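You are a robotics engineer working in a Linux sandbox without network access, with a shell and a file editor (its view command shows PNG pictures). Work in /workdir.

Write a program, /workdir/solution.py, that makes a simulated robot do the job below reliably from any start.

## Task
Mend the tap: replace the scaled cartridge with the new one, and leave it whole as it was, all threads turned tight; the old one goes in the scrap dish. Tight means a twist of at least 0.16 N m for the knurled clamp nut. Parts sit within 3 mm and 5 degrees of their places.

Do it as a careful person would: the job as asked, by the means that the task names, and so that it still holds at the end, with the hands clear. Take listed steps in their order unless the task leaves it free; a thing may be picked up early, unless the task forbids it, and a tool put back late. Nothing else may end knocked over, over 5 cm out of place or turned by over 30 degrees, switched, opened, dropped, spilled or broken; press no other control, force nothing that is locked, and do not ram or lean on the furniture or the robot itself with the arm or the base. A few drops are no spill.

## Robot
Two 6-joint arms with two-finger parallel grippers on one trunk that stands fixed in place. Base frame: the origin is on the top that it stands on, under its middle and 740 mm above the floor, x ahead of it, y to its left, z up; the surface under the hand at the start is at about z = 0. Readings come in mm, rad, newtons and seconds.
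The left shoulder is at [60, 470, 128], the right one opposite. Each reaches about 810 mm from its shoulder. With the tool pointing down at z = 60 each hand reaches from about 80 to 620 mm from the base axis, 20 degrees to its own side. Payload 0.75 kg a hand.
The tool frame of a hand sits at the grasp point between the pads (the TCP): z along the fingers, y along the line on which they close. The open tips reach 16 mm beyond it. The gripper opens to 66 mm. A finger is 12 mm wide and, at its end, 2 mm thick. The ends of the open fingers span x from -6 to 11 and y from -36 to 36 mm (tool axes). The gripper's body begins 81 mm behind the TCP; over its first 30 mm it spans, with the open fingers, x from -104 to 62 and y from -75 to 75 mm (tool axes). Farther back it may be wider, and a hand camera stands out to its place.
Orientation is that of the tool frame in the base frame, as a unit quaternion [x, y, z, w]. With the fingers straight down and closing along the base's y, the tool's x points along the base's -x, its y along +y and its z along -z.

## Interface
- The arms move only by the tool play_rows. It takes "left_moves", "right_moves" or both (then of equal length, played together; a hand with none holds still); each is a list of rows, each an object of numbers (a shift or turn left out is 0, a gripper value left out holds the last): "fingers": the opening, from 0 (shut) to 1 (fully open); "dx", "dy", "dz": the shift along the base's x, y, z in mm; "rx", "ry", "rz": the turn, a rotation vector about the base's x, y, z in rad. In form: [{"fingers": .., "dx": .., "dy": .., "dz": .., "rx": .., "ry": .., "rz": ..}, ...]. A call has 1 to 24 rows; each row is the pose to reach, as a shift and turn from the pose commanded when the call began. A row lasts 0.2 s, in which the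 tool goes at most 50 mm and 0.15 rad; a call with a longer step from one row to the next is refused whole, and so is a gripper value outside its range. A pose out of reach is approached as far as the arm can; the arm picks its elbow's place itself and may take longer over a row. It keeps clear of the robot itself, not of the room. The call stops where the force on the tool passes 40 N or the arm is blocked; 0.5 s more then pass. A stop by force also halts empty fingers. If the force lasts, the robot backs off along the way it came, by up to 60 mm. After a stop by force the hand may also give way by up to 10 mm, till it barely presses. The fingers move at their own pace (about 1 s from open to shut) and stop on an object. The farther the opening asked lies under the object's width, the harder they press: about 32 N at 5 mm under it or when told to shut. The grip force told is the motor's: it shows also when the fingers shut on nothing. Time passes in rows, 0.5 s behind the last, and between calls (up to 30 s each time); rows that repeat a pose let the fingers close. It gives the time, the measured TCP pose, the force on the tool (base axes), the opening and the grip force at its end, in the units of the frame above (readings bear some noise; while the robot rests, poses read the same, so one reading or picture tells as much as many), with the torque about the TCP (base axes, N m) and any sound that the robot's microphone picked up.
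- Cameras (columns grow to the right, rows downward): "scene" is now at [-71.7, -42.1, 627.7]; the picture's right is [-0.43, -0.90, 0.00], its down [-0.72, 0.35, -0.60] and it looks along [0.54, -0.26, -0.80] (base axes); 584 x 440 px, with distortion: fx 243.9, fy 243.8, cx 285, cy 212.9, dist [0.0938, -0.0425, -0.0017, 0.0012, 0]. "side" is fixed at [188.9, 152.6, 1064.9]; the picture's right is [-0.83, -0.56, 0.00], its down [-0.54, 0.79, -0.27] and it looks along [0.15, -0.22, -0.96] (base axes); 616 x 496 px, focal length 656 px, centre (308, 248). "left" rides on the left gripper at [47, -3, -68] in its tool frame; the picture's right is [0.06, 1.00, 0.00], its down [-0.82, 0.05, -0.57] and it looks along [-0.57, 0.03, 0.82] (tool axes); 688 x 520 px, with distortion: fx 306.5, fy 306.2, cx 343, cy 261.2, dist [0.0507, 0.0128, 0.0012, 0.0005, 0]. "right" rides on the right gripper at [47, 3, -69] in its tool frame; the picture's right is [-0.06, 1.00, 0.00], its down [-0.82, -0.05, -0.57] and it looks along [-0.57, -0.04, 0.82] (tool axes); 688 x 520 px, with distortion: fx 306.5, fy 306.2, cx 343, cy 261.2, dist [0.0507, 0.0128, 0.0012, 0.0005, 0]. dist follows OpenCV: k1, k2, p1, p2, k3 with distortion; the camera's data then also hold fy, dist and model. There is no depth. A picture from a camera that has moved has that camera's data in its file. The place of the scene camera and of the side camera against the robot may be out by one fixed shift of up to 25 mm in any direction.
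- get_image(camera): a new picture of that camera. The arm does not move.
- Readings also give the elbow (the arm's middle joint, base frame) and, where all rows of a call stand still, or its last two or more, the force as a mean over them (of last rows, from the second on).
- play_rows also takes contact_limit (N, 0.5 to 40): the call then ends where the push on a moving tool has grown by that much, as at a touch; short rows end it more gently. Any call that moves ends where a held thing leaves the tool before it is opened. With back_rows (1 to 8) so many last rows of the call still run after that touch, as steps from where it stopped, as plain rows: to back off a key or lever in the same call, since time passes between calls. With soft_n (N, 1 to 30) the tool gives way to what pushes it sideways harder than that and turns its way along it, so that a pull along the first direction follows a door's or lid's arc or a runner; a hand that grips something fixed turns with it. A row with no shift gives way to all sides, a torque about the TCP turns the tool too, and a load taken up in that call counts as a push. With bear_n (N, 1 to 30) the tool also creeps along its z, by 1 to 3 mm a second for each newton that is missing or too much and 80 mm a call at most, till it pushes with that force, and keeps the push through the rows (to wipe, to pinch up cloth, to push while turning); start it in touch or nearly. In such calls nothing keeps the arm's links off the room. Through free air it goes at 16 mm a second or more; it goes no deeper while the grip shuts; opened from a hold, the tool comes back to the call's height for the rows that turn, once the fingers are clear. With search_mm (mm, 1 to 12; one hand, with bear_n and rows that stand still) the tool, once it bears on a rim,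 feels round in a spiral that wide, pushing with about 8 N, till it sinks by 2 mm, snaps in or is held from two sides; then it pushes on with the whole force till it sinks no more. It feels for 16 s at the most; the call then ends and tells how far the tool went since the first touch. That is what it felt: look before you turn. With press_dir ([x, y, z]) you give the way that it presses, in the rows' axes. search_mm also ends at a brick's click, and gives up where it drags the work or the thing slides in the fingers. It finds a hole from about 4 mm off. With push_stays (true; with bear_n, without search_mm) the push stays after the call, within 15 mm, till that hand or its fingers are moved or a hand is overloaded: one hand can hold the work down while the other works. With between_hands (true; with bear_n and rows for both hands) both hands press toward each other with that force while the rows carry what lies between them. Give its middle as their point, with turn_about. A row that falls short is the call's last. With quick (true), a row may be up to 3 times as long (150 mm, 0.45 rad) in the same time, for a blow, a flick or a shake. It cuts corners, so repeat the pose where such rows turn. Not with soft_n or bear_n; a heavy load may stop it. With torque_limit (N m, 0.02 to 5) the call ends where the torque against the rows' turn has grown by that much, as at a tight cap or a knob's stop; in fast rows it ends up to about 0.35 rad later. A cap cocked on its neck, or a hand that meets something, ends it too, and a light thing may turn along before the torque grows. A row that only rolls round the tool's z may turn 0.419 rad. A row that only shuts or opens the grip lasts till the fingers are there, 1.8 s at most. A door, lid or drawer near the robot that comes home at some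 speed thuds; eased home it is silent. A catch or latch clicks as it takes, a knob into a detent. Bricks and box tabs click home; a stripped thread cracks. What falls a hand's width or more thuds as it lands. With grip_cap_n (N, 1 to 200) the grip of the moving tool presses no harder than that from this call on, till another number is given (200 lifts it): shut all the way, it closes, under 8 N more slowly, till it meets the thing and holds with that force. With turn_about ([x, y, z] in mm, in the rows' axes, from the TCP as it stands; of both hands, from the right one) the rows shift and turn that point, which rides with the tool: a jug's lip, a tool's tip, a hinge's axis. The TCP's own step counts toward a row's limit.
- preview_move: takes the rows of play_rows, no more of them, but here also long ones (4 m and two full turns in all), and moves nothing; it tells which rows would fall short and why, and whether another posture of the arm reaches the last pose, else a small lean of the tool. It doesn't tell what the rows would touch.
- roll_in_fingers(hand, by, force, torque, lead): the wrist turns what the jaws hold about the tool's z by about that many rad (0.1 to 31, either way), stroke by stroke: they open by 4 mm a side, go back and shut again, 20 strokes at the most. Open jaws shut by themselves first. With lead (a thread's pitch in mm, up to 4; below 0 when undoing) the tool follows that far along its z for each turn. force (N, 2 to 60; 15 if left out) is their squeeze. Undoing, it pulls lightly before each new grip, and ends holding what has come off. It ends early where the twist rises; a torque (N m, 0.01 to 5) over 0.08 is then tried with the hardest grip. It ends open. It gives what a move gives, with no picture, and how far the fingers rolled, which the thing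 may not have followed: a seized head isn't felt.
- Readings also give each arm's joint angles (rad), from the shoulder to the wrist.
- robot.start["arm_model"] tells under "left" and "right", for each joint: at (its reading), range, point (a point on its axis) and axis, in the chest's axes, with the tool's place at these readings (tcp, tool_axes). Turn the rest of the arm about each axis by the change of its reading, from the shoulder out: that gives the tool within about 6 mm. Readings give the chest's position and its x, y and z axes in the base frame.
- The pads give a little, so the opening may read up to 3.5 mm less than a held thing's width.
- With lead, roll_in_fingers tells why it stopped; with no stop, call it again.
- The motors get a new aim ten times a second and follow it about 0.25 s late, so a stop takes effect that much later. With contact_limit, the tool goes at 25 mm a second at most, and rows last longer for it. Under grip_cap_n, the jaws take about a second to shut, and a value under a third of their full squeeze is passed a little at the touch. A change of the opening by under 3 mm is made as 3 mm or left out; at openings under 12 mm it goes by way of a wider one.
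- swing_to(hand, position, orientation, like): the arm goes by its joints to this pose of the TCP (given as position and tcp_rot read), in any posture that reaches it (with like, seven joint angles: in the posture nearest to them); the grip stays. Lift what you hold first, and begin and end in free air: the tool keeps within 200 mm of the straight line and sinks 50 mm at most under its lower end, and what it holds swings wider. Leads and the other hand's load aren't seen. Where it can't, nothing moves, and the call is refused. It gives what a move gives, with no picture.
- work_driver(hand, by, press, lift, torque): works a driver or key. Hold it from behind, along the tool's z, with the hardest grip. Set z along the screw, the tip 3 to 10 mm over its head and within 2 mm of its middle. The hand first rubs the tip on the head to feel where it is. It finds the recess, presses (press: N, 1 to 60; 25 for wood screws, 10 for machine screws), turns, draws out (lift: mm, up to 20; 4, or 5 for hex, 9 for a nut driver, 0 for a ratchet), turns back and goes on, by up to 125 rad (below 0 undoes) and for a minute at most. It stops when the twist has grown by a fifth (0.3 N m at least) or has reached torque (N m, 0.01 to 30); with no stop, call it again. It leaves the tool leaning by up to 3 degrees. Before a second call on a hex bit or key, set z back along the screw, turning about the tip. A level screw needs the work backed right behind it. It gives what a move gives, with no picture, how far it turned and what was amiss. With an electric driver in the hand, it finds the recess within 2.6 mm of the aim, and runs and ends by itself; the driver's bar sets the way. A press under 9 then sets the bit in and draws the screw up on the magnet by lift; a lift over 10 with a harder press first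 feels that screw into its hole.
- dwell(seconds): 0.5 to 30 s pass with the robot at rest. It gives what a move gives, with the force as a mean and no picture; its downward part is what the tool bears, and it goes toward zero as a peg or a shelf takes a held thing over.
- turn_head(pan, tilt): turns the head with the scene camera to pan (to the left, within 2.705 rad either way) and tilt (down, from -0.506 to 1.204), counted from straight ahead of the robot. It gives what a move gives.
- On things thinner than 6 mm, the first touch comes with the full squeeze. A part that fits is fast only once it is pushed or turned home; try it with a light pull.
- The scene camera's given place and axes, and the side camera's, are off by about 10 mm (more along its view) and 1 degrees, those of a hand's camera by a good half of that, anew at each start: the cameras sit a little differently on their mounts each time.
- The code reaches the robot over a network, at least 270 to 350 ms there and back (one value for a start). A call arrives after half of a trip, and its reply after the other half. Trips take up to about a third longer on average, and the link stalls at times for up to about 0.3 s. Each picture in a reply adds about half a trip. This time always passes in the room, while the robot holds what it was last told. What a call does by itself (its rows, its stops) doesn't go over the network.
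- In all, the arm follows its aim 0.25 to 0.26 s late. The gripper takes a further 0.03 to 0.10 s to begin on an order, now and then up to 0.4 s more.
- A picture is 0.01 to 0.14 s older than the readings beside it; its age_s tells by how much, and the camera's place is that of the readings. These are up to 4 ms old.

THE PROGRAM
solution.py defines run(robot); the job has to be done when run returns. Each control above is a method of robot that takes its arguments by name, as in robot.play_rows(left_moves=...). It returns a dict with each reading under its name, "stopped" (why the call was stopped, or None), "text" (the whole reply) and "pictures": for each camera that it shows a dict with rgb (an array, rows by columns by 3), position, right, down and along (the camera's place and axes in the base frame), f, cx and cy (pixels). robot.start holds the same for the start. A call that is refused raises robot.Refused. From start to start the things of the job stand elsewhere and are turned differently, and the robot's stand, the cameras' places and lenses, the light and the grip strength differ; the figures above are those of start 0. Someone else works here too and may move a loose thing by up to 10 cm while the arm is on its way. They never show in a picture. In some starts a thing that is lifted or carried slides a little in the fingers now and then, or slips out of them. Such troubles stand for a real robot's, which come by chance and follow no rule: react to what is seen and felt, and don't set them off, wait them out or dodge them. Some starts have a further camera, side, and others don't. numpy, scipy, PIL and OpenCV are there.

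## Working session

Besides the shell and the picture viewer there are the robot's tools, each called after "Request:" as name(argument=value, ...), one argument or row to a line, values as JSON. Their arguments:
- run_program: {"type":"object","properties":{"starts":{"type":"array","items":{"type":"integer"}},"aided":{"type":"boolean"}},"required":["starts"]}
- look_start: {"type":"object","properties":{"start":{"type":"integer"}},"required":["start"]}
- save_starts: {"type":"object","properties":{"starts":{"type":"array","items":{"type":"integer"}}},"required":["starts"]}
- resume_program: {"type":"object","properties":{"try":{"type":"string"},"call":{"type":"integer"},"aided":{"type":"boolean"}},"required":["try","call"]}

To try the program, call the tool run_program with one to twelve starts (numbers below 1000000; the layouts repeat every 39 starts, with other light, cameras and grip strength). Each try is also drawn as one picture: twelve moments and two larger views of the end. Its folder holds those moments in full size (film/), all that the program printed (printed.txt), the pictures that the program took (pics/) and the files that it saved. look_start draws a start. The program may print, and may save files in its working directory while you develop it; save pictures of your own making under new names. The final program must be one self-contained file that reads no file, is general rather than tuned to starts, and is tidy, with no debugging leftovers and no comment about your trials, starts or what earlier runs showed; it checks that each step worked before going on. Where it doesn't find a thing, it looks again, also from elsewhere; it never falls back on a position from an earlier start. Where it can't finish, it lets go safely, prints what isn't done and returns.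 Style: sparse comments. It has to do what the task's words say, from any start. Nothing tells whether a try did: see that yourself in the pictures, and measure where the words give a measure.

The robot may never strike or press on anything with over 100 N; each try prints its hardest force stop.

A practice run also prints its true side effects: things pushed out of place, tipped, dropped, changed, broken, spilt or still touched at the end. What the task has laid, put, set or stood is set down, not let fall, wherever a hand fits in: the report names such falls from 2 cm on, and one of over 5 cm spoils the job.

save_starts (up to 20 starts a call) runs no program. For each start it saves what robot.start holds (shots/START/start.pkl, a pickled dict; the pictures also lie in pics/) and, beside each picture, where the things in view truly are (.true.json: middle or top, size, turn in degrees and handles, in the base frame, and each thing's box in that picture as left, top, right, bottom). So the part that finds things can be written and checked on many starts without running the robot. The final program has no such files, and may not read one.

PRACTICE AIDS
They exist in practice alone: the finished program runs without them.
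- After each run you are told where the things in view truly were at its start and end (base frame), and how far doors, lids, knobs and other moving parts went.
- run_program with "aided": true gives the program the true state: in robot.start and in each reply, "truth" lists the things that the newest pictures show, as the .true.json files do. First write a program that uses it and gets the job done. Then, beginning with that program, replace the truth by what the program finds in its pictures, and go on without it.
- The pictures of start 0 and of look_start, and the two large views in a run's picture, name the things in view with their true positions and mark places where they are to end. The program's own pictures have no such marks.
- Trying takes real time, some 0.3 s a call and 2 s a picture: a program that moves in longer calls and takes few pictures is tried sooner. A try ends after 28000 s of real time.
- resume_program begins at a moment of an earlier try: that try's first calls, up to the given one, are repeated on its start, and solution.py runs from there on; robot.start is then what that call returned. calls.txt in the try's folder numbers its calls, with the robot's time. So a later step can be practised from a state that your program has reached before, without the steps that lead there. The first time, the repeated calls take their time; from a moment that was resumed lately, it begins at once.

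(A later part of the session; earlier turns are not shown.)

```bash
cd /workdir && ls && wc -l src/*.py dev/*.py && cat dev/build.sh && cat src/a_base.py
```

```text
__pycache__
dev
pics
runs
shots
solution.py
src
start0
   275 src/a_base.py
   274 src/b_see.py
   137 src/c_parts.py
    80 src/d_plan.py
   234 src/e_job.py
   327 src/f_job.py
  1304 dev/all.py
    19 dev/an1.py
    12 dev/an2.py
    24 dev/an3.py
    36 dev/an4.py
    19 dev/an5.py
    20 dev/an6.py
    63 dev/base.py
    35 dev/circ.py
    18 dev/circ2.py
    16 dev/col.py
    48 dev/e1.py
    10 dev/ed.py
    16 dev/ih.py
    29 dev/kin.py
    18 dev/lag.py
    26 dev/lag2.py
    29 dev/lag3.py
    68 dev/lib.py
    15 dev/mont.py
    11 dev/t1.py
    31 dev/t2.py
    35 dev/t3.py
    27 dev/t4.py
    20 dev/t5.py
    19 dev/t6.py
    15 dev/tab.py
    13 dev/v.py
    70 dev/vis0.py
    71 dev/wrap.py
    21 dev/x1.py
  3485 total
#!/bin/bash
# build.sh [checkpoint] [experiment.py]  -> dev build of solution.py
cd /workdir
cat src/*.py dev/wrap.py > solution.py
echo "RESUME = '${1:+/workdir/$1}'" >> solution.py
[ -n "$2" ] && cat $2 >> solution.py
python3 -m py_compile solution.py && wc -l solution.py
import cv2
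import numpy as np
from scipy.spatial.transform import Rotation

UP = np.array([0.0, 0.0, 1.0])
FULL_OPEN = 66.0
TIP = 16.0


class Trouble(Exception):
    """The job can't go on."""


class Mishap(Trouble):
    """A step went wrong and may be tried again."""


def turn(axis, angle):
    """Rotation matrices about a base axis (0, 1, 2) for any array of angles."""
    angle = np.asarray(angle, float)
    i, j = (axis + 1) % 3, (axis + 2) % 3
    m = np.zeros(angle.shape + (3, 3))
    m[..., axis, axis] = 1
    m[..., i, i] = m[..., j, j] = np.cos(angle)
    m[..., j, i] = np.sin(angle)
    m[..., i, j] = -m[..., j, i]
    return m


def from_rotvec(v):
    return cv2.Rodrigues(np.asarray(v, float))[0]


def to_rotvec(m):
    return Rotation.from_matrix(m).as_rotvec()


def norm(v):
    return np.linalg.norm(v, axis=-1)


def unit(v):
    return v / (norm(v)[..., None] + 1e-12)


def wrap(angle):
    return (angle + np.pi) % (2 * np.pi) - np.pi


def frame(position=(0, 0, 0), rotation=np.eye(3)):
    position, rotation = np.asarray(position, float), np.asarray(rotation, float)
    m = np.zeros(np.broadcast_shapes(position.shape[:-1], rotation.shape[:-2]) + (4, 4))
    m[..., :3, :3], m[..., :3, 3], m[..., 3, 3] = rotation, position, 1
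    return m


def flat(x, y, yaw, z=0.0):
    return frame((x, y, z), turn(2, yaw))


def shifted(pose, by):
    return frame(pose[..., :3, 3] + by, pose[..., :3, :3])


def nudged(pose, six):
    return pose @ frame(six[:3], from_rotvec(six[3:]))


def apply(pose, points):
    return np.asarray(points, float) @ np.swapaxes(pose[..., :3, :3], -1, -2) + pose[..., None, :3, 3]


def heading(v):
    return np.arctan2(v[..., 1], v[..., 0])


def downward(yaw, tilt=0.0):
    """Tool axes: camera looking towards yaw, fingers leaning that way by tilt."""
    return turn(2, yaw) @ turn(1, np.pi - np.asarray(tilt))


def camera_pose(shot):
    u, _, v = np.linalg.svd(np.array([shot["right"], shot["down"], shot["along"]], float).T)
    return frame(shot["position"], u @ v)


class Arm:
    """Kinematics and motion of one arm. Joint vectors are true angles: reading + offset."""

    JOINTS = [0, 1, 3, 4, 5, 6]

    def __init__(self, robot, side):
        self.robot, self.side = robot, side
        model = robot.start["arm_model"][side]
        point = np.array(model["point"]) + robot.start["chest position"]
        at = np.array(model["at"])[self.JOINTS]
        self.limits = np.array(model["range"])[self.JOINTS]
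        self.sense = np.sign(model["axis"][0][2])
        self.shoulder = point[1]
        upper = point[3] - point[1]
        self.upper = norm(upper)
        self.crook = np.arcsin(upper @ turn(2, self.sense * at[0])[:, 0] / self.upper) - at[1]
        self.fore = norm(point[5] - point[3])
        self.hand = norm(np.array(model["tcp"]) - model["point"][5])
        self.given_mount = np.linalg.inv(self.tool(at)) @ camera_pose(robot.start["pictures"][side])
        self.offset, self.sag = np.zeros(6), np.zeros(6)
        self.take(robot.start)
        self.command = self.tool(self.reading)

    def links(self, q):
        """Elbow, wrist and tool frame."""
        q = np.moveaxis(np.asarray(q, float), -1, 0)
        base = turn(2, self.sense * q[0])
        elbow = self.shoulder + self.upper * (base @ turn(1, q[1] + self.crook))[..., 2]
        fore = base @ turn(1, q[1] + q[2] - np.pi / 2)
        wrist = elbow + self.fore * fore[..., 0]
        axes = fore @ turn(0, self.sense * q[3]) @ turn(1, q[4]) @ turn(0, self.sense * q[5]) @ turn(1, np.pi / 2)
        return elbow, wrist, frame(wrist + self.hand * axes[..., 2], axes)

    def tool(self, q):
        return self.links(q)[2]

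    def joints(self, pose, roll=0.0):
        """Inverse kinematics; a pose out of reach gives a straight elbow."""
        w = pose[..., :3, 3] - self.hand * pose[..., :3, 2] - self.shoulder
        yaw, d = heading(w), norm(w)
        bend = np.arccos(np.clip((d * d - self.upper**2 - self.fore**2) / (2 * self.upper * self.fore), -1, 1))
        lean = np.arccos(w[..., 2] / d) - np.arctan2(self.fore * np.sin(bend), self.upper + self.fore * np.cos(bend))
        fore = turn(2, yaw) @ turn(1, lean + bend - np.pi / 2)
        m = np.swapaxes(fore, -1, -2) @ pose[..., :3, :3] @ turn(1, -np.pi / 2)
        last = self.sense * np.arctan2(m[..., 0, 1], m[..., 0, 2])
        return np.stack([self.sense * yaw, lean - self.crook, bend + self.crook,
                         self.sense * np.arctan2(m[..., 1, 0], -m[..., 2, 0]),
                         np.arccos(np.clip(m[..., 0, 0], -1, 1)), roll + wrap(last - roll)], -1)

    def spare(self, q):
        """Distance from the joint limits, the straight elbow and the straight wrist."""
        low, high = self.limits.T.copy()
        low[2], low[3], high[3], low[4] = self.crook + 0.15, -1.5, 1.5, 0.3
        return np.minimum(q - self.offset - low, high - q + self.offset).min(-1)

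    @property
    def q(self):
        return self.reading + self.offset

    @property
    def pose(self):
        return self.tool(self.q)

    def take(self, reply):
        q = np.array(reply[self.side + "_joint angles"])[self.JOINTS]
        # The position reading is finer than the joint readings.
        here = self.tool(q)[:3, 3]
        jac = (self.tool(q + 1e-4 * np.eye(6))[:, :3, 3] - here).T / 1e-4
        miss = np.array(reply[self.side + "_position"]) - here
        self.reading = q + jac.T @ np.linalg.solve(jac @ jac.T + 150**2 * np.eye(3), miss)
        self.width = reply[self.side + "_gripper_width"]
        self.squeeze = reply[self.side + "_finger_force"]
        self.force = np.array(reply.get(self.side + "_mean force", reply[self.side + "_wrist_force"]))
        self.moment = np.array(reply[self.side + "_moment"])

    def band(self, q):
        """How far a command has to lead each joint before friction lets it move."""
        reach = norm((self.tool(q)[:3, 3] - self.shoulder)[:2])
        return np.array([1.6, 0.023 * reach, 5.2, 2.0, 2.0, 2.0]) * 1e-3

    def swing(self, pose):
        """Goes to a pose as it is read; from then on the command is known."""
        like = np.insert(self.joints(pose), 2, 0.0)
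        reply = self.robot.swing_to(hand=self.side, position=pose[:3, 3].tolist(), like=like.tolist(),
                                    orientation=Rotation.from_matrix(pose[:3, :3]).as_quat().tolist())
        self.take(reply)
        self.command = self.tool(self.reading) if reply["stopped"] else pose

    def play(self, commands, fingers=None, **options):
        """Sends commanded tool poses as rows; returns why the call stopped, or None."""
        rows, spin = [], np.zeros(3)
        for pose in commands:
            v = to_rotvec(pose[:3, :3] @ self.command[:3, :3].T)
            spin = min(v, v - 2 * np.pi * unit(v), key=lambda w: norm(w - spin))
            values = np.r_[pose[:3, 3] - self.command[:3, 3], spin]
            rows.append(dict(zip(("dx", "dy", "dz", "rx", "ry", "rz"), map(float, values))))
            if fingers is not None:
                rows[-1]["fingers"] = float(np.clip(fingers / FULL_OPEN, 0, 1))
        reply = self.robot.play_rows(**{self.side + "_moves": rows}, **options)
        self.take(reply)
        self.command = self.tool(self.reading) if reply["stopped"] else commands[-1]
        if reply["stopped"]:
            dbg("   STOP", reply["stopped"], "|", reply["text"][:300])
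        return reply["stopped"]

    def follow(self, path, fingers=None):
        """Runs along joint vectors, one a row, leading each joint by its friction band."""
        lead = self.joints(self.command, self.reading[5]) - self.reading - self.sag
        side, mark, commands = np.clip(lead / self.band(self.q), -1, 1), self.q, []
        for q in path:
            moves = np.abs(q - mark) > 8e-4
            side, mark = np.where(moves, np.sign(q - mark), side), np.where(moves, q, mark)
            commands.append(mark - self.offset + self.sag + self.band(q) * side)
        commands = list(self.tool(commands + commands[-1:] * 2))
        for i in range(0, len(commands), 24):
            stopped = self.play(commands[i:i + 24], fingers)
            if stopped:
                raise Mishap("the " + self.side + " arm stopped: " + stopped)
        self.sag = np.clip(self.sag + mark - self.q, -0.05, 0.05)

    def sweep(self, *stops):
        """Rows through joint vectors, straight in joint space, eased at both ends."""
        path = np.concatenate([stops[:1]] + [np.linspace(a, b, 13)[1:] for a, b in zip(stops, stops[1:])])
        poses = self.tool(path)
        shift = norm(np.diff(poses[:, :3, 3], axis=0))
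        angle = norm(to_rotvec(poses[1:, :3, :3] @ np.swapaxes(poses[:-1, :3, :3], 1, 2)))
        rows = np.r_[0, np.cumsum(np.maximum(shift / 30, angle / 0.11) + 1e-6)]
        n = int(np.ceil(rows[-1]))
        pace = np.r_[0.5, np.ones(n - 1), 0.35, 0.15] if n > 1 else np.ones(1)
        return list(np.array([np.interp(np.cumsum(pace) / pace.sum() * rows[-1], rows, q) for q in path.T]).T)

    def slide(self, pose, step=10.0):
        """Moves the tool in a straight line."""
        here = self.pose
        way, spin = pose[:3, 3] - here[:3, 3], to_rotvec(pose[:3, :3] @ here[:3, :3].T)
        n = max(1, int(np.ceil(max(norm(way) / step, norm(spin) / 0.08))))
        self.follow([self.joints(frame(here[:3, 3] + way * t, from_rotvec(spin * t) @ here[:3, :3]), self.q[5])
                     for t in np.arange(1, n + 1) / n])

    def settle(self, pose, point, across=0.5, height=1.0):
        """Comes down in free air till a point of the tool is where the pose has it."""
        point = np.r_[point, 1]
        for n in range(9):
            miss = (pose @ point - self.pose @ point)[:3]
            spin = to_rotvec(pose[:3, :3] @ self.pose[:3, :3].T)
            dbg("      settle", n, miss, np.degrees(spin))
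            if norm(miss[:2]) < across + 0.06 * n and abs(miss[2]) < height and norm(spin) < 0.03:
                return
            if norm(miss[:2]) > 5 or norm(spin) > 0.03 or not -9 < miss[2] < height:
                self.slide(shifted(pose, 4 * UP))
                continue
            near = self.tool(self.q + 1e-4 * np.eye(6))
            jac = np.c_[(near @ point - self.pose @ point)[:, :3],
                        40 * to_rotvec(near[:, :3, :3] @ self.pose[:3, :3].T)].T / 1e-4
            dq = np.linalg.solve(jac, np.eye(6)[2] * miss[2] * 0.85 * (miss[2] < -height))
            # Sideways corrections are left to the joints with the least friction.
            light = [0, 3, 4, 5]
            if norm(miss[:2]) > 0.7 * across:
                dq[light] += np.linalg.lstsq(jac[:, light], np.r_[miss[:2], 0, 40 * spin], rcond=None)[0]
            self.follow([self.q + dq])

    def push(self, down):
        """Lowers the command; returns how far the tool went."""
        before = self.pose[2, 3]
        stopped = self.play([shifted(self.command, -down * share * UP) for share in (0.5, 1, 1)])
        if stopped:
            raise Mishap("the " + self.side + " arm stopped: " + stopped)
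        dbg("      push", down, "went", before - self.pose[2, 3], self.pose[:3, 3], "F", self.force)
        return before - self.pose[2, 3]

    def sink(self, depth, step=4.0):
        """Lowers the tool by depth; False if something holds it up."""
        floor = self.pose[2, 3] - depth
        while self.pose[2, 3] > floor:
            if self.push(step) < 0.35 * step:
                return False
        return True

    def relax(self):
        """Takes the push off."""
        self.play([self.tool(self.reading + self.sag)] * 2)

    def roll(self, angle, step=0.4, **options):
        """Turns the last joint alone, clockwise as seen from behind the tool."""
        angles = np.linspace(0, angle, int(np.ceil(abs(angle) / step)) + 1)[1:]
        return self.play(list(self.command @ frame(rotation=turn(2, np.r_[angles, angle]))), **options)

    def grip(self, opening, force=200):
        self.play([self.command] * 3, fingers=opening, grip_cap_n=force)
```

```bash
cd /workdir && cat src/f_job.py
```

```text
THREAD_LENGTH = 4.6
STROKE = 5.6
TIGHT = 0.3
NUT_GRIP = np.array([1.5, 0.0, TIP])


class Job(Bench):
    """Takes the tap apart and builds it up again."""

    def lift_needed(self, part, on_tap):
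        """How far above its grasp the hand must be to pass over the place, empty and loaded."""
        if on_tap:
            top = self.stack_top(part)
            own = part.seat + part.height + THREAD_LENGTH * (part is self.nut)
            return max(top, own) + 10 - part.seat - part.tip, top + 10 - part.seat
        return CLEAR_HEIGHT + 5 - part.tip, CLEAR_HEIGHT

    def opening(self, part):
        return min(FULL_OPEN, 2 * part.radius + 18)

    def workable(self, arm, part, poses, on_tap, yaw, tilt):
        """Whether the hand has reach and room to grip the part at these poses, and to rise from there."""
        grasp = grasp_pose(part, poses, yaw, tilt)
        q = arm.joints(np.stack([grasp, shifted(grasp, max(self.lift_needed(part, on_tap)) * UP)]))
        good = (arm.spare(q) > 0.1).all(0)
        posts, points = self.posts(part, column=not on_tap), hand_points(self.opening(part))
        good[good] = (clearance(arm, q[:, good], points, posts, self.survey.board) > 12).all(0)
        if len(part.limb):
            fingers = apply(np.linalg.inv(poses) @ grasp, points[points[:, 2] > -30])
            good &= (norm(fingers[..., None, :2] - part.posts[2:, :2]) - part.limb[:, 1]).min((-1, -2)) > 5
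        return good

    def plan(self, part, targets, costs, onto_tap=False, arms=None):
        """The cheapest hand, grasp and target with which a part can be carried, or None."""
        source, best = self.where(part), None
        for arm in arms or self.arms:
            outward = heading(source[:3, 3] - arm.shoulder)
            swing, tilt = grid(np.radians(np.arange(-150, 151, 15)), TILTS).reshape(-1, 2).T
            good = self.workable(arm, part, source, part.on_tap, outward + swing, tilt)
            yaw, tilt = outward + swing[good], tilt[good]
            cost = 250 * tilt + 10 * swing[good]**2 + 15 * (arm is not self.arm)
            if len(part.limb):
                cost += 20 * np.cos(yaw - heading(source[:3, 0]))
            total = cost[:, None] + costs + 0.2 * np.maximum(norm(targets[:, :3, 3] - arm.shoulder) - 480, 0)
            order = np.argsort(total, axis=None)
            for batch in np.array_split(order, len(order) // 400 + 1):
                i, j = np.unravel_index(batch, total.shape)
                spin = heading(targets[j, :3, 0]) - heading(source[:3, 0])
                good = self.workable(arm, part, targets[j], onto_tap, yaw[i] + spin, tilt[i])
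                if good.any():
                    i, j = i[good][0], j[good][0]
                    if best is None or total[i, j] < best[0]:
                        best = total[i, j], arm, yaw[i], tilt[i], targets[j]
                    break
        return best and best[1:]

    def free_spots(self, part):
        """Places on the board where a part can stand, and what speaks against each."""
        local = grid(*[np.arange(-half + 40, half - 39, 15.0) for half in BOARD_HALF], [BOARD_TOP]).reshape(-1, 3)
        spots = frame(apply(self.survey.board, local), turn(2, heading(self.survey.tap[:3, 0])))
        own, posts = apply(spots, part.posts[:, :3] * (1, 1, 0))[..., :2], self.posts(part)
        gap = (norm(own[:, :, None] - posts[:, :2]) - posts[:, 2] - part.posts[:, 2, None]).min((1, 2))
        costs = 0.1 * norm(spots[:, :2, 3] - self.survey.tap[:2, 3]) + 1.5 * np.maximum(65 - gap, 0)
        if part is not self.new and not self.new.on_tap:
            costs += 1.5 * np.maximum(130 - norm(own - self.new.pose[:2, 3]).min(1), 0)
        return spots[gap > 22], costs[gap > 22]

    def plan_relay(self, part, target):
        """A plan that brings the part to where the hand nearer to the target can take it over."""
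        giver, taker = sorted(self.arms, key=lambda arm: -norm(arm.shoulder - target[:3, 3]))
        spots, costs = self.free_spots(part)
        far = norm(spots[:, :3, 3] - taker.shoulder)
        costs = costs + 0.6 * np.maximum(far - 460, 0)
        return self.plan(part, spots[far < 620], costs[far < 620], arms=[giver]) or self.plan(part, spots, costs)

    def approach(self, part, arm, yaw, tilt):
        """Brings the open fingers round a part."""
        self.use(arm)
        was, above = self.where(part), self.lift_needed(part, part.on_tap)[0] * UP
        self.travel(shifted(grasp_pose(part, was, yaw, tilt), above), self.opening(part))
        picture = self.look()
        if not self.confirm(part, picture):
            self.refind(part, picture)
        tru(part)
        if norm((self.where(part) - was)[:3, 3]) > 12 or norm((self.where(part) - was)[:3, 0]) > 0.15:
            raise Mishap("the " + part.name + " has been moved")
        grasp = grasp_pose(part, self.where(part), yaw, tilt)
        arm.settle(shifted(grasp, above), PAD, 3.0, 8.0)
        arm.settle(grasp, PAD, 1.0, 1.2)
        if not self.confirm(part, self.look(), 4.0):
            arm.slide(shifted(grasp, above))
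            raise Mishap("the " + part.name + " isn't between the open fingers")
        arm.settle(grasp_pose(part, self.where(part), yaw, tilt), PAD, 1.2, 1.5)

    def refind(self, part, picture):
        """Finds a part that isn't where it should be, on the tap or on the board."""
        near = self.where(part)[:3, 3] * (1, 1, 0) + BOARD_TOP * UP
        if part.on_tap and self.confirm(part, picture, 7.0, 8.0):
            return
        if not self.find(part, [picture], near):
            self.seek(part, near)
            raise Mishap("the " + part.name + " wasn't in its place")

    def take(self, part, arm, yaw, tilt):
        self.approach(part, arm, yaw, tilt)
        lift = self.lift_needed(part, part.on_tap)[1] * UP
        arm.grip(0, 25)
        dbg("   grip", arm.width, arm.squeeze)
        if not -5 < arm.width - 2 * part.radius < 2:
            self.let_go(part)
            raise Mishap("the fingers missed the " + part.name)
        self.held, self.in_hand = part, np.linalg.inv(arm.pose) @ self.where(part)
        self.in_hand[1, 3] = 0
        arm.slide(shifted(arm.pose, lift), 7.0)
        self.look_in_hand()
        part.on_tap = False

    def holding_at(self, pose):
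        return pose @ np.linalg.inv(self.in_hand)

    def let_go(self, part):
        """Opens and rises clear of the part."""
        arm = self.arm
        arm.relax()
        arm.grip(self.opening(part))
        self.held = None
        arm.slide(shifted(arm.pose, self.lift_needed(part, part.on_tap)[0] * UP))

    def set_down(self, spot):
        arm, part = self.arm, self.held
        arm.settle(self.holding_at(shifted(spot, 3 * UP)), self.in_hand[:3, 3], 3.0, 3.0)
        if arm.sink(self.where(part)[2, 3] - spot[2, 3] + 8, 3.0):
            raise Mishap("the " + part.name + " did not touch down")
        pose = self.where(part)
        dbg("   down at", pose[:3, 3])
        part.on_tap, part.pose = False, flat(*pose[:2, 3], heading(pose[:3, 0]), spot[2, 3])
        self.let_go(part)
        picture = self.look()
        if not self.confirm(part, picture):
            self.refind(part, picture)
        tru(part)

    def park(self, spot):
        self.travel(self.holding_at(shifted(spot, CLEAR_HEIGHT * UP)))
        self.look_in_hand()
        self.set_down(spot)

    def dish_spot(self):
        return frame(self.dish.pose[:3, 3] * (1, 1, 0) + DISH_FLOOR * UP, self.where(self.old)[:3, :3])

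    def scrap(self, spot):
        self.travel(self.holding_at(shifted(spot, CLEAR_HEIGHT * UP)))
        picture = self.look_in_hand()
        if not self.find(self.dish, [picture], spot[:3, 3]):
            raise Mishap("the scrap dish isn't seen")
        self.set_down(frame(self.dish_spot()[:3, 3], spot[:3, :3]))

    def on_axis(self, part, height):
        """The part's pose at a height over the tap, in line with what it has to pass."""
        guide = self.new if part in (self.collar, self.ring, self.lever) else self.body
        return self.survey.tap @ flat(*guide.pose[:2, 3], 0, height)

    def fit_on(self, _):
        arm, part = self.arm, self.held
        rest = part.seat + THREAD_LENGTH * (part is self.nut)
        self.travel(self.holding_at(self.on_axis(part, self.stack_top() + 10)))
        self.look_in_hand()
        arm.settle(self.holding_at(self.on_axis(part, self.stack_top() + 10)), self.in_hand[:3, 3], 2.0, 5.0)
        for aside in np.vstack([np.zeros((2, 3)), circle(1.0, 0, 5), circle(2.0, 0, 8)]):
            arm.settle(self.holding_at(self.on_axis(part, part.entry + 7)), self.in_hand[:3, 3], 1.0, 2.0)
            self.look_in_hand()
            arm.settle(self.holding_at(shifted(self.on_axis(part, part.entry + 3), aside)), self.in_hand[:3, 3], 0.3, 1.5)
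            arm.sink(self.where(part)[2, 3] - rest + 3)
            dbg("   sunk to", self.where(part)[:3, 3], "of", self.on_axis(part, rest)[:3, 3])
            if self.where(part)[2, 3] > rest + 2 and self.where(part)[2, 3] < part.entry - 3:
                arm.push(4.0)
                arm.sink(self.where(part)[2, 3] - rest + 3)
            if self.where(part)[2, 3] < rest + 2.5:
                break
            self.look()
            tru(part, self.body, self.new)
            arm.slide(shifted(arm.pose, (part.entry + 12 - self.where(part)[2, 3]) * UP))
        else:
            raise Mishap("the " + part.name + " won't go on")
        part.put_on_tap()
        part.pose[2, 3] = rest
        self.let_go(part)
        picture = self.look()
        seen = self.confirm(part, picture, 4.0, 6.0)
        tru(part, self.body, self.new)
        if not seen or abs(part.pose[2, 3] - rest) > 3 or abs(heading(part.pose[:3, 0])) > 0.06:
            raise Mishap("the " + part.name + " isn't in its place")
        part.pose[2, 3] = rest
        self.confirm(part, picture, 2.0)
        self.find_stem(picture)

    def find_stem(self, picture):
        pose, score = self.new.fit(picture, self.where(self.new), [2.5 * ALONG_X, 2.5 * ALONG_Y], others=self.standing(self.new))
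        dbg("   stem", score, (np.linalg.inv(self.survey.tap) @ pose)[:3, 3])
        if score > LEAST_OUTLINE:
            self.new.pose = np.linalg.inv(self.survey.tap) @ pose

    def carry(self, part, deliver):
        """One go at bringing a part to the board, the dish or the tap. False if it only got part of the way."""
        if deliver == self.park:
            plan = self.plan(part, *self.free_spots(part))
            target = self.where(part)
        else:
            target = self.dish_spot() if deliver == self.scrap else self.on_axis(part, part.seat)
            plan = self.plan(part, target[None], np.zeros(1), deliver == self.fit_on)
        direct = plan is not None
        plan = plan or self.plan_relay(part, target)
        if plan is None:
            raise Trouble("no hand can carry the " + part.name)
        arm, yaw, tilt, target = plan
        dbg(" plan", part.name, direct, arm.side, np.degrees([yaw, tilt]), target[:3, 3])
        self.take(part, arm, yaw, tilt)
        (deliver if direct else self.park)(target)
        return direct

    def reach_nut(self):
        """Brings the open fingers round the nut; returns the pose from which they can rise again."""
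        arm = min(self.arms, key=lambda arm: norm(arm.shoulder - self.survey.tap[:3, 3]))
        yaw = np.full(len(TILTS), heading(self.survey.tap[:3, 3] - arm.shoulder))
        tilt = TILTS[self.workable(arm, self.nut, self.where(self.nut), True, yaw, TILTS).argmax()]
        self.approach(self.nut, arm, yaw[0], tilt)
        return arm.pose

    def grip_nut(self, roll, force):
        """Rolls the open hand to the start of a stroke, looks at the nut and grips it upright."""
        arm, nut = self.arm, self.nut
        for look in (False, True):
            if look:
                arm.roll(roll - arm.sense * arm.reading[5])
                if not self.confirm(nut, self.look(), 3.0, 3.0):
                    raise Mishap("the clamp nut isn't seen")
                tru(nut, self.body)
            axes = downward(heading(-arm.pose[:3, 0]))
            pose = frame(self.survey.tap[:3, 3] + (nut.seat + nut.tip) * UP - axes @ NUT_GRIP, axes)
            arm.settle(pose, NUT_GRIP, 0.6 if look else 2.0, 3.0)
        arm.grip(0, force)
        dbg("   grip", arm.width, arm.squeeze, arm.moment)
        if abs(arm.width - 2 * nut.radius + 1) > 3:
            raise Mishap("the fingers missed the clamp nut")

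    def leave_nut(self, pose):
        arm = self.arm
        arm.roll(-arm.sense * arm.reading[5])
        arm.slide(pose)
        arm.slide(shifted(pose, self.lift_needed(self.nut, True)[0] * UP))

    def unscrew(self):
        way_in = self.reach_nut()
        for stroke in range(5):
            self.grip_nut(STROKE / 2, 25)
            self.arm.roll(-STROKE)
            dbg("   stroke", stroke, self.arm.moment, self.arm.force, self.arm.width, self.arm.pose[:3, 3])
            self.arm.grip(self.opening(self.nut))
        self.leave_nut(way_in)
        self.nut.pose[2, 3] = self.nut.seat + THREAD_LENGTH
        return True

    def screw(self):
        way_in = self.reach_nut()
        arm, tight = self.arm, False
        for stroke in range(8):
            self.grip_nut(-STROKE / 2, 20)
            arm.push(3.0)
            for _ in range(14):
                stopped = arm.roll(0.4, 0.2)
                dbg("   turn", stroke, arm.sense * arm.reading[5], arm.moment, arm.force, arm.width, arm.pose[2, 3])
                if abs(arm.moment[2]) > TIGHT:
                    tight = True
                    break
            arm.relax()
            arm.grip(self.opening(self.nut))
            if tight:
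                break
        self.leave_nut(way_in)
        picture = self.look()
        self.confirm(self.nut, picture, 3.0, 5.0)
        tru(self.nut, self.body, self.new)
        self.nut.pose[2, 3] = self.nut.seat
        self.find_stem(picture)
        return True

    def recover(self):
        """Frees the hand after a mishap."""
        if self.held:
            raise Trouble("still holding")

    def persist(self, step):
        for _ in range(8):
            try:
                if step():
                    return
            except Mishap as mishap:
                print("Trying again:", mishap)
                self.recover()
        raise Trouble("it failed too often")

    def steps(self):
        def move(words, part, deliver):
            return words % part.name, lambda: self.carry(part, deliver)
        return ([("find the things", lambda: self.calibrate() or True)]
                + [move("take off the %s", part, self.park) for part in (self.lever, self.shroud, self.ring)]
                + [("undo the clamp nut", self.unscrew)]
                + [move("take off the %s", part, self.park) for part in (self.nut, self.collar)]
                + [move("put the %s in the scrap dish", self.old, self.scrap)]
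                + [move("fit the %s", part, self.fit_on) for part in (self.new, self.collar, self.nut)]
                + [("tighten the clamp nut", self.screw)]
                + [move("fit the %s", part, self.fit_on) for part in (self.ring, self.shroud, self.lever)]
                + [("take the hands away", lambda: self.travel(self.home(self.arm)) or True)])


def run(robot):
    job = Job(robot)
    steps = job.steps()
    for i, (_, step) in enumerate(steps):
        try:
            job.persist(step)
        except (Trouble, robot.Refused) as trouble:
            print("Stopped:", trouble)
            print("Not done:", "; ".join(words for words, _ in steps[i:]))
            return
```

```bash
cd /workdir && cat src/e_job.py src/d_plan.py
```

```text
TILTS = np.radians([0, 4, 8, 12, 16, 21, 27])
ALONG_X, ALONG_Y, ALONG_Z = np.eye(6)[:3]
CLEAR_HEIGHT = 80.0
LEAST_OUTLINE, LEAST_COLOUR = 0.33, 0.45


class Bench:
    """Knows where things stand, looks at them, and moves the hands between them."""

    def __init__(self, robot):
        self.robot = robot
        self.arms = [Arm(robot, side) for side in ("left", "right")]
        self.survey = Survey()
        self.parts = make_parts()
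        self.body, self.lever, self.shroud, self.ring, self.nut, self.collar, self.old, self.new, self.dish = self.parts
        for part in self.parts[:7]:
            part.put_on_tap()
        self.facing_known = False
        self.arm = self.held = self.in_hand = None

    def where(self, part):
        if part is self.held:
            return self.arm.pose @ self.in_hand
        return self.survey.tap @ part.pose if part.on_tap else part.pose

    def standing(self, without=None):
        return [(part, self.where(part)) for part in self.parts if part is not without and part.pose is not None]

    def stack_top(self, without=None):
        return max(p.pose[2, 3] + p.height for p in self.parts if p.on_tap and p not in (without, self.held))

    def posts(self, without=None, column=True):
        posts = [POLE, placed(self.survey.tap, PLATE_POSTS)]
        if not self.facing_known:
            posts.append(placed(flat(*self.survey.x[Survey.PLATE]), [(0, 0, 125, 200)]))
        for part, pose in self.standing(without):
            if part is not self.held and (column or not part.on_tap or part is self.body):
                posts.append(placed(pose, part.posts if column or not part.on_tap else part.posts[2:]))
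        return np.vstack(posts)

    def home(self, arm):
        return frame(arm.shoulder + (240, 0, 200), downward(0.0))

    def use(self, arm):
        if self.arm not in (arm, None):
            self.travel(self.home(self.arm))
        self.arm = arm

    def travel(self, pose, opening=None):
        arm = self.arm
        points = hand_points(max(arm.width, opening or 0))
        if self.held:
            points = np.vstack([points, load_points(self.held, self.in_hand)])
        arm.follow(route(arm, pose, points, self.posts(), self.survey.board), opening)

    def picture(self, arm=None):
        camera = arm.side if arm else "scene"
        return Picture(self.robot.get_image(camera=camera)["pictures"][camera], arm)

    def take_in(self, picture, things=("board", "plate"), search=False):
        """Updates the survey; if the tap is in view but not where it was, it is sought."""
        survey = self.survey
        before = survey.x.copy(), survey.cov.copy()
        blockers = self.standing() if self.facing_known else ()
        agree = 0
        if not search:
            agree, shown = survey.update(picture, things, None, blockers)["plate"]
            dbg("   look", agree, shown, survey.tap[:2, 3], np.degrees(heading(survey.tap[:3, 0])), survey.x[survey.SWAY] * 1e3)
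            if shown < 15 or agree > 0.5 * shown:
                return shown >= 15
            survey.x, survey.cov = before[0].copy(), before[1].copy()
            survey.doubt_tap(60)
        guess = survey.search_plate(picture)[1]
        better, shown = survey.update(picture, things, {"plate": guess})["plate"]
        dbg("   search", better, shown, survey.tap[:2, 3], guess)
        if better > max(35, agree + 15, 0.5 * shown):
            return True
        survey.x, survey.cov = before
        survey.place(picture)
        return False

    def look(self):
        self.survey.doubt_tap(1.0)
        picture = self.picture(self.arm)
        self.take_in(picture)
        return picture

    def viewpoints(self, arm, centre, count):
        """Poses that show a place in postures as different as can be."""
        rng, n = np.random.default_rng(1), 1500
        outward = heading(centre - arm.shoulder)
        lean = outward + rng.normal(0, 0.7, n)
        axes = turn(2, lean) @ turn(1, -rng.uniform(0, 0.6, n)) @ downward(outward - lean + rng.uniform(-1.9, 1.9, n))
        sight = unit(np.c_[rng.uniform(-0.4, -0.22, n), rng.uniform(-0.2, 0.2, n), np.ones(n)])
        sight = sight * rng.uniform(240, 370, (n, 1)) + arm.given_mount[:3, 3]
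        poses = frame(centre - (axes @ sight[..., None])[..., 0], axes)
        q = arm.joints(poses)
        room = clearance(arm, q, hand_points(FULL_OPEN), self.posts(), self.survey.board)
        good = np.flatnonzero((arm.spare(q) > 0.2) & (room > 35) & (poses[:, 2, 3] > 130))
        if len(good) < count:
            return []
        chosen = [good[np.argmax(np.minimum(room[good], 75) - 30 * np.abs(q[good, 5]))]]
        while len(chosen) < count:
            apart = norm((q[good, None] - q[chosen]) * (2, 1.5, 1, 1.5, 1.5, 0.6)).min(1)
            chosen.append(good[apart.argmax()])
        return poses[chosen[:1] + sorted(chosen[1:], key=lambda i: q[i, 5])]

    def overview(self):
        """Finds board and tap with the head camera."""
        survey = self.survey
        for pan, tilt in ((0.0, 0.95), (0.3, 1.05), (-0.3, 0.85)):
            self.robot.turn_head(pan=pan, tilt=tilt)
            picture = self.picture()
            survey.place(picture)
            board = picture.find_rectangle(BOARD_HALF, BOARD_TOP, True, np.radians(np.arange(-30, 31, 2)))[1]
            plate = survey.search_plate(picture)[1]
            survey.x[Survey.BOARD], survey.x[Survey.PLATE] = board, plate
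            if survey.update(picture, guess={"board": board, "plate": plate})["plate"][0] >= 35:
                return picture
            survey.__init__()
        raise Trouble("the tap was not found")

    def calibrate(self):
        """Looks at tap and board from many sides, to learn where the hands and the things truly are."""
        for arm in self.arms:
            arm.swing(self.home(arm))
        pictures, everything = [self.overview()], ("board", "plate", "fingers")
        for arm in sorted(self.arms, key=lambda a: -norm(a.shoulder - self.survey.tap[:3, 3])):
            self.use(arm)
            seen = 0
            for pose in self.viewpoints(arm, np.r_[self.survey.x[Survey.PLATE][:2], PLATE_TOP], 8):
                self.travel(pose)
                picture = self.picture(arm)
                if self.take_in(picture, everything, search=seen < 2):
                    pictures.append(picture)
                    seen += 1
                if seen == 3 and not self.facing_known:
                    self.find_facing(pictures[-3:])
            if seen < 4:
                raise Trouble("the " + arm.side + " hand's camera did not find the tap")
        self.survey.cov = np.diag(Survey.DOUBT**2)
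        for picture in pictures:
            self.take_in(picture, everything if picture.arm else everything[:2])
        dbg("calib", np.degrees(self.survey.x[:6]), self.survey.x[6:9], np.degrees(self.survey.x[12:18]), self.survey.x[18:21])
        for picture in pictures:
            self.survey.place(picture)
        for part in (self.dish, self.new):
            if not self.find(part, pictures):
                self.seek(part, self.survey.board[:3, 3])

    def find_facing(self, pictures):
        """The plate looks the same from both ends; the column stands nearer to one."""
        scores = []
        for _ in range(2):
            self.survey.x[Survey.PLATE][2] += np.pi
            for picture in pictures:
                self.survey.place(picture)
            scores.append(sum(part.fit(picture, self.where(part), [3 * ALONG_X, 3 * ALONG_Y], first=5)[1]
                              for picture in pictures for part in (self.lever, self.shroud)))
        dbg("facing", np.array(scores))
        self.survey.x[Survey.PLATE][2] += np.pi * (scores[0] > scores[1])
        self.facing_known = True

    def measure(self, part, picture, pose, ways, pivot=None, first=9):
        """The part's pose near the given one, and a score that is zero if it isn't there."""
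        start = pose
        pose, outline = part.fit(picture, pose, ways, pivot, first, self.standing(part))
        colour = part.colour_match(picture, pose)[0]
        spin = lever_turn(picture, pose) if part is self.lever else 0.0
        dbg("   measure", part.name, "outline", outline, "colour", colour, (pose - start)[:3, 3], "tilt", np.degrees(pose[:2, 2]), "spin", spin and np.degrees(spin), "at", pose[:3, 3])
        if outline < LEAST_OUTLINE or colour < LEAST_COLOUR or spin is None:
            return pose, 0.0
        return pose @ flat(0, 0, spin), outline

    def confirm(self, part, picture, across=7.0, height=0.0):
        """Whether a standing part is seen about where it should be; notes its place."""
        ways = [across * ALONG_X, across * ALONG_Y] + [height * ALONG_Z] * (height > 0)
        pose, score = self.measure(part, picture, self.where(part), ways)
        if score:
            part.pose = np.linalg.inv(self.survey.tap) @ pose if part.on_tap else pose
        return score > 0

    def find(self, part, pictures, near=None):
        """Searches pictures for a loose part standing on the board."""
        places = grid(*[np.arange(-half - 20, half + 20, 3.0) for half in BOARD_HALF], [BOARD_TOP]).reshape(-1, 3)
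        places, posts = apply(self.survey.board, places), self.posts(part)
        if near is not None:
            places = places[norm(places - near) < 150]
        places = places[(norm(places[:, None, :2] - posts[:, :2]) - posts[:, 2]).min(1) > min(part.radius, 20) - 25]
        scores = part.search(pictures, places)
        yaw = heading((self.survey.tap if part.pose is None else part.pose)[:3, 0])
        for _ in range(4):
            if scores.max(initial=0) < 0.3:
                break
            close = norm(places - places[scores.argmax()]) < part.radius
            pose = flat(*places[close & (scores > 0.93 * scores.max())].mean(0)[:2], yaw, BOARD_TOP)
            dbg("  find", part.name, scores.max(), pose[:2, 3])
            score = 1.0
            if part.edges and len(pictures) == 1:
                pose, score = self.measure(part, pictures[0], pose, [7 * ALONG_X, 7 * ALONG_Y])
            if score:
                part.on_tap, part.pose = False, pose
                return True
            scores[close] = 0
        return False

    def seek(self, part, near):
        """Looks for a loose part from several sides, first near a place, then all over the board."""
        centres = [near] + list(apply(self.survey.board, [(0, y, BOARD_TOP) for y in (-220, 0, 220)]))
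        for centre in centres:
            self.use(min(self.arms, key=lambda arm: norm(arm.shoulder - centre)))
            for pose in self.viewpoints(self.arm, centre, 3):
                self.travel(pose, FULL_OPEN)
                if self.find(part, [self.look()]):
                    return
        raise Trouble("the " + part.name + " was not found")

    def look_in_hand(self):
        """Measures how the held part sits between the fingers."""
        picture, part, tool = self.look(), self.held, self.arm.pose
        x, y, z = np.c_[tool[:3, :3].T, np.zeros((3, 3))]
        pitch, best = np.roll(y, 3), 0.0
        # A turn in the fingers is believed only where it fits clearly better.
        for ways in ([4 * x, y, 4 * z], [4 * x, y, 4 * z, 0.1 * pitch], [10 * x, 10 * z, 0.3 * pitch]):
            pose, score = self.measure(part, picture, self.where(part), ways, apply(tool, [PAD])[0], 7)
            if score > best + 0.045:
                best, self.in_hand = score, np.linalg.inv(tool) @ pose
        dbg("   in hand", self.in_hand[:3, 3], np.degrees(self.in_hand[:2, 2]), "width", self.arm.width)
        tru(part)
        if not best:
            raise Mishap("the " + part.name + " isn't seen between the fingers")
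        return picture


# Things stand in the way as posts: x, y, radius, top.
PLATE_POSTS = [(x, y, 42, 23) for x in (-25, 20, 65) for y in (-30, 30)]
POLE = [(0, 0, 60, 700)]
DISH_FLOOR = 12.0
PAD = np.array([3.5, 0.0, TIP])


def placed(pose, posts):
    posts = np.array(posts, float).reshape(-1, 4)
    return np.c_[apply(pose, posts[:, :3] * (1, 1, 0))[:, :2], posts[:, 2], posts[:, 3] + pose[2, 3]]


def hand_points(opening):
    """Points on the fingers, the camera and the gripper's body, in the tool frame."""
    fingers = [(x, side * (opening / 2 + out), TIP - back)
               for back in (0, 15, 30, 50, 70) for x in (-1 - 0.36 * back, 9 + 0.35 * back)
               for out in (0.1 * back, 3 + 0.5 * back) for side in (-1, 1)]
    camera = [(x, y, -58) for x in (35, 66) for y in (-24, 0, 24)]
    body = [(x, y, -81) for x in np.linspace(-104, 62, 5) for y in np.linspace(-75, 75, 5)]
    return np.array(fingers + camera + body, float)


def load_points(part, in_hand):
    """Points on the underside and the handle of a held part, in the tool frame."""
    handle = [(x + radius, y, bottom) for x, radius, bottom, _ in part.limb[::2] for y in (-radius, radius)]
    return apply(in_hand, np.vstack([circle(part.radius, 0, 8), [(0, 0, 0)], np.reshape(handle, (-1, 3))]))


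def clearance(arm, q, points, posts, board):
    """Least distance of hand and forearm from the posts and from what stands round the board."""
    elbow, wrist, tool = arm.links(q)
    limb = [wrist + (tool[..., :3, 3] - wrist) * t for t in (0.2, 0.45)] + [wrist + (elbow - wrist) * t for t in np.linspace(0, 1, 8)]
    p = np.concatenate([apply(tool, points), np.stack(limb, -2)], -2).astype(np.float32)
    thick = np.r_[np.zeros(len(points)), np.full(len(limb), 42.0)]
    least = np.full(p.shape[:-1], np.inf)
    for x, y, radius, top in posts:
        least = np.minimum(least, np.maximum(np.hypot(p[..., 0] - x, p[..., 1] - y) - radius, p[..., 2] - top))
    local = apply(np.linalg.inv(board), p)
    behind = 0.87 * (BOARD_HALF[0] + 15 + 0.55 * local[..., 2] - local[..., 0])
    beside = np.maximum(BOARD_HALF[1] + 25 - np.abs(local[..., 1]), local[..., 2] - 120)
    beside = np.where(thick > 0, np.inf, beside)
    return (np.minimum(least, np.minimum(behind, beside)) - thick).min(-1)


def grasp_pose(part, pose, yaw, tilt):
    """The tool's pose that holds a part, for any arrays of part poses, yaws and tilts."""
    axes = downward(yaw, tilt)
    return frame(pose[..., :3, 3] + UP * (part.tip + 5 * np.abs(np.sin(tilt))[..., None]) - axes @ PAD, axes)


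def within_reach(arm, pose):
    """The pose, drawn toward the shoulder as far as needed."""
    wrist = pose[:3, 3] - arm.hand * pose[:3, 2] - arm.shoulder
    most = np.sqrt(max((arm.upper + arm.fore - 9)**2 - wrist[2]**2, 1e4))
    return shifted(pose, -unit(wrist * (1, 1, 0)) * max(0.0, norm(wrist[:2]) - most))


def route(arm, goal, points, posts, board):
    """Joint rows to a pose: the lowest way that keeps clear, or else the clearest."""
    start, end = arm.q, arm.joints(goal)
    wanted = min(18.0, clearance(arm, np.array([start, end]), points, posts, board).min() - 2.5)
    top, best = max(arm.pose[2, 3], goal[2, 3]), (-np.inf, None)
    for height, lift_start, lift_end in [(top, 0, 0), (top, 1, 1)] + [
            (top + more, *lifts) for more in (25, 60, 110, 170, 240) for lifts in ((0, 1), (1, 0), (1, 1))]:
        stops = [start]
        for pose, q, lifted in ((arm.pose, start, lift_start), (goal, end, lift_end)):
            if lifted and height > pose[2, 3] + 3:
                for rise in np.linspace(0, height - pose[2, 3], 4)[1:][::1 if q is start else -1]:
                    stops.append(arm.joints(within_reach(arm, shifted(pose, rise * UP)), q[5]))
        rows = arm.sweep(*stops, end)
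        dense = np.concatenate([np.linspace(a, b, 4)[1:] for a, b in zip([start] + rows, rows)])
        room = clearance(arm, dense, points, posts, board).min()
        if room >= wanted:
            return rows
        best = max(best, (room, rows), key=lambda found: found[0])
    if best[0] < min(wanted, 3.0):
        raise Mishap("no clear way for the " + arm.side + " hand")
    return best[1]
```

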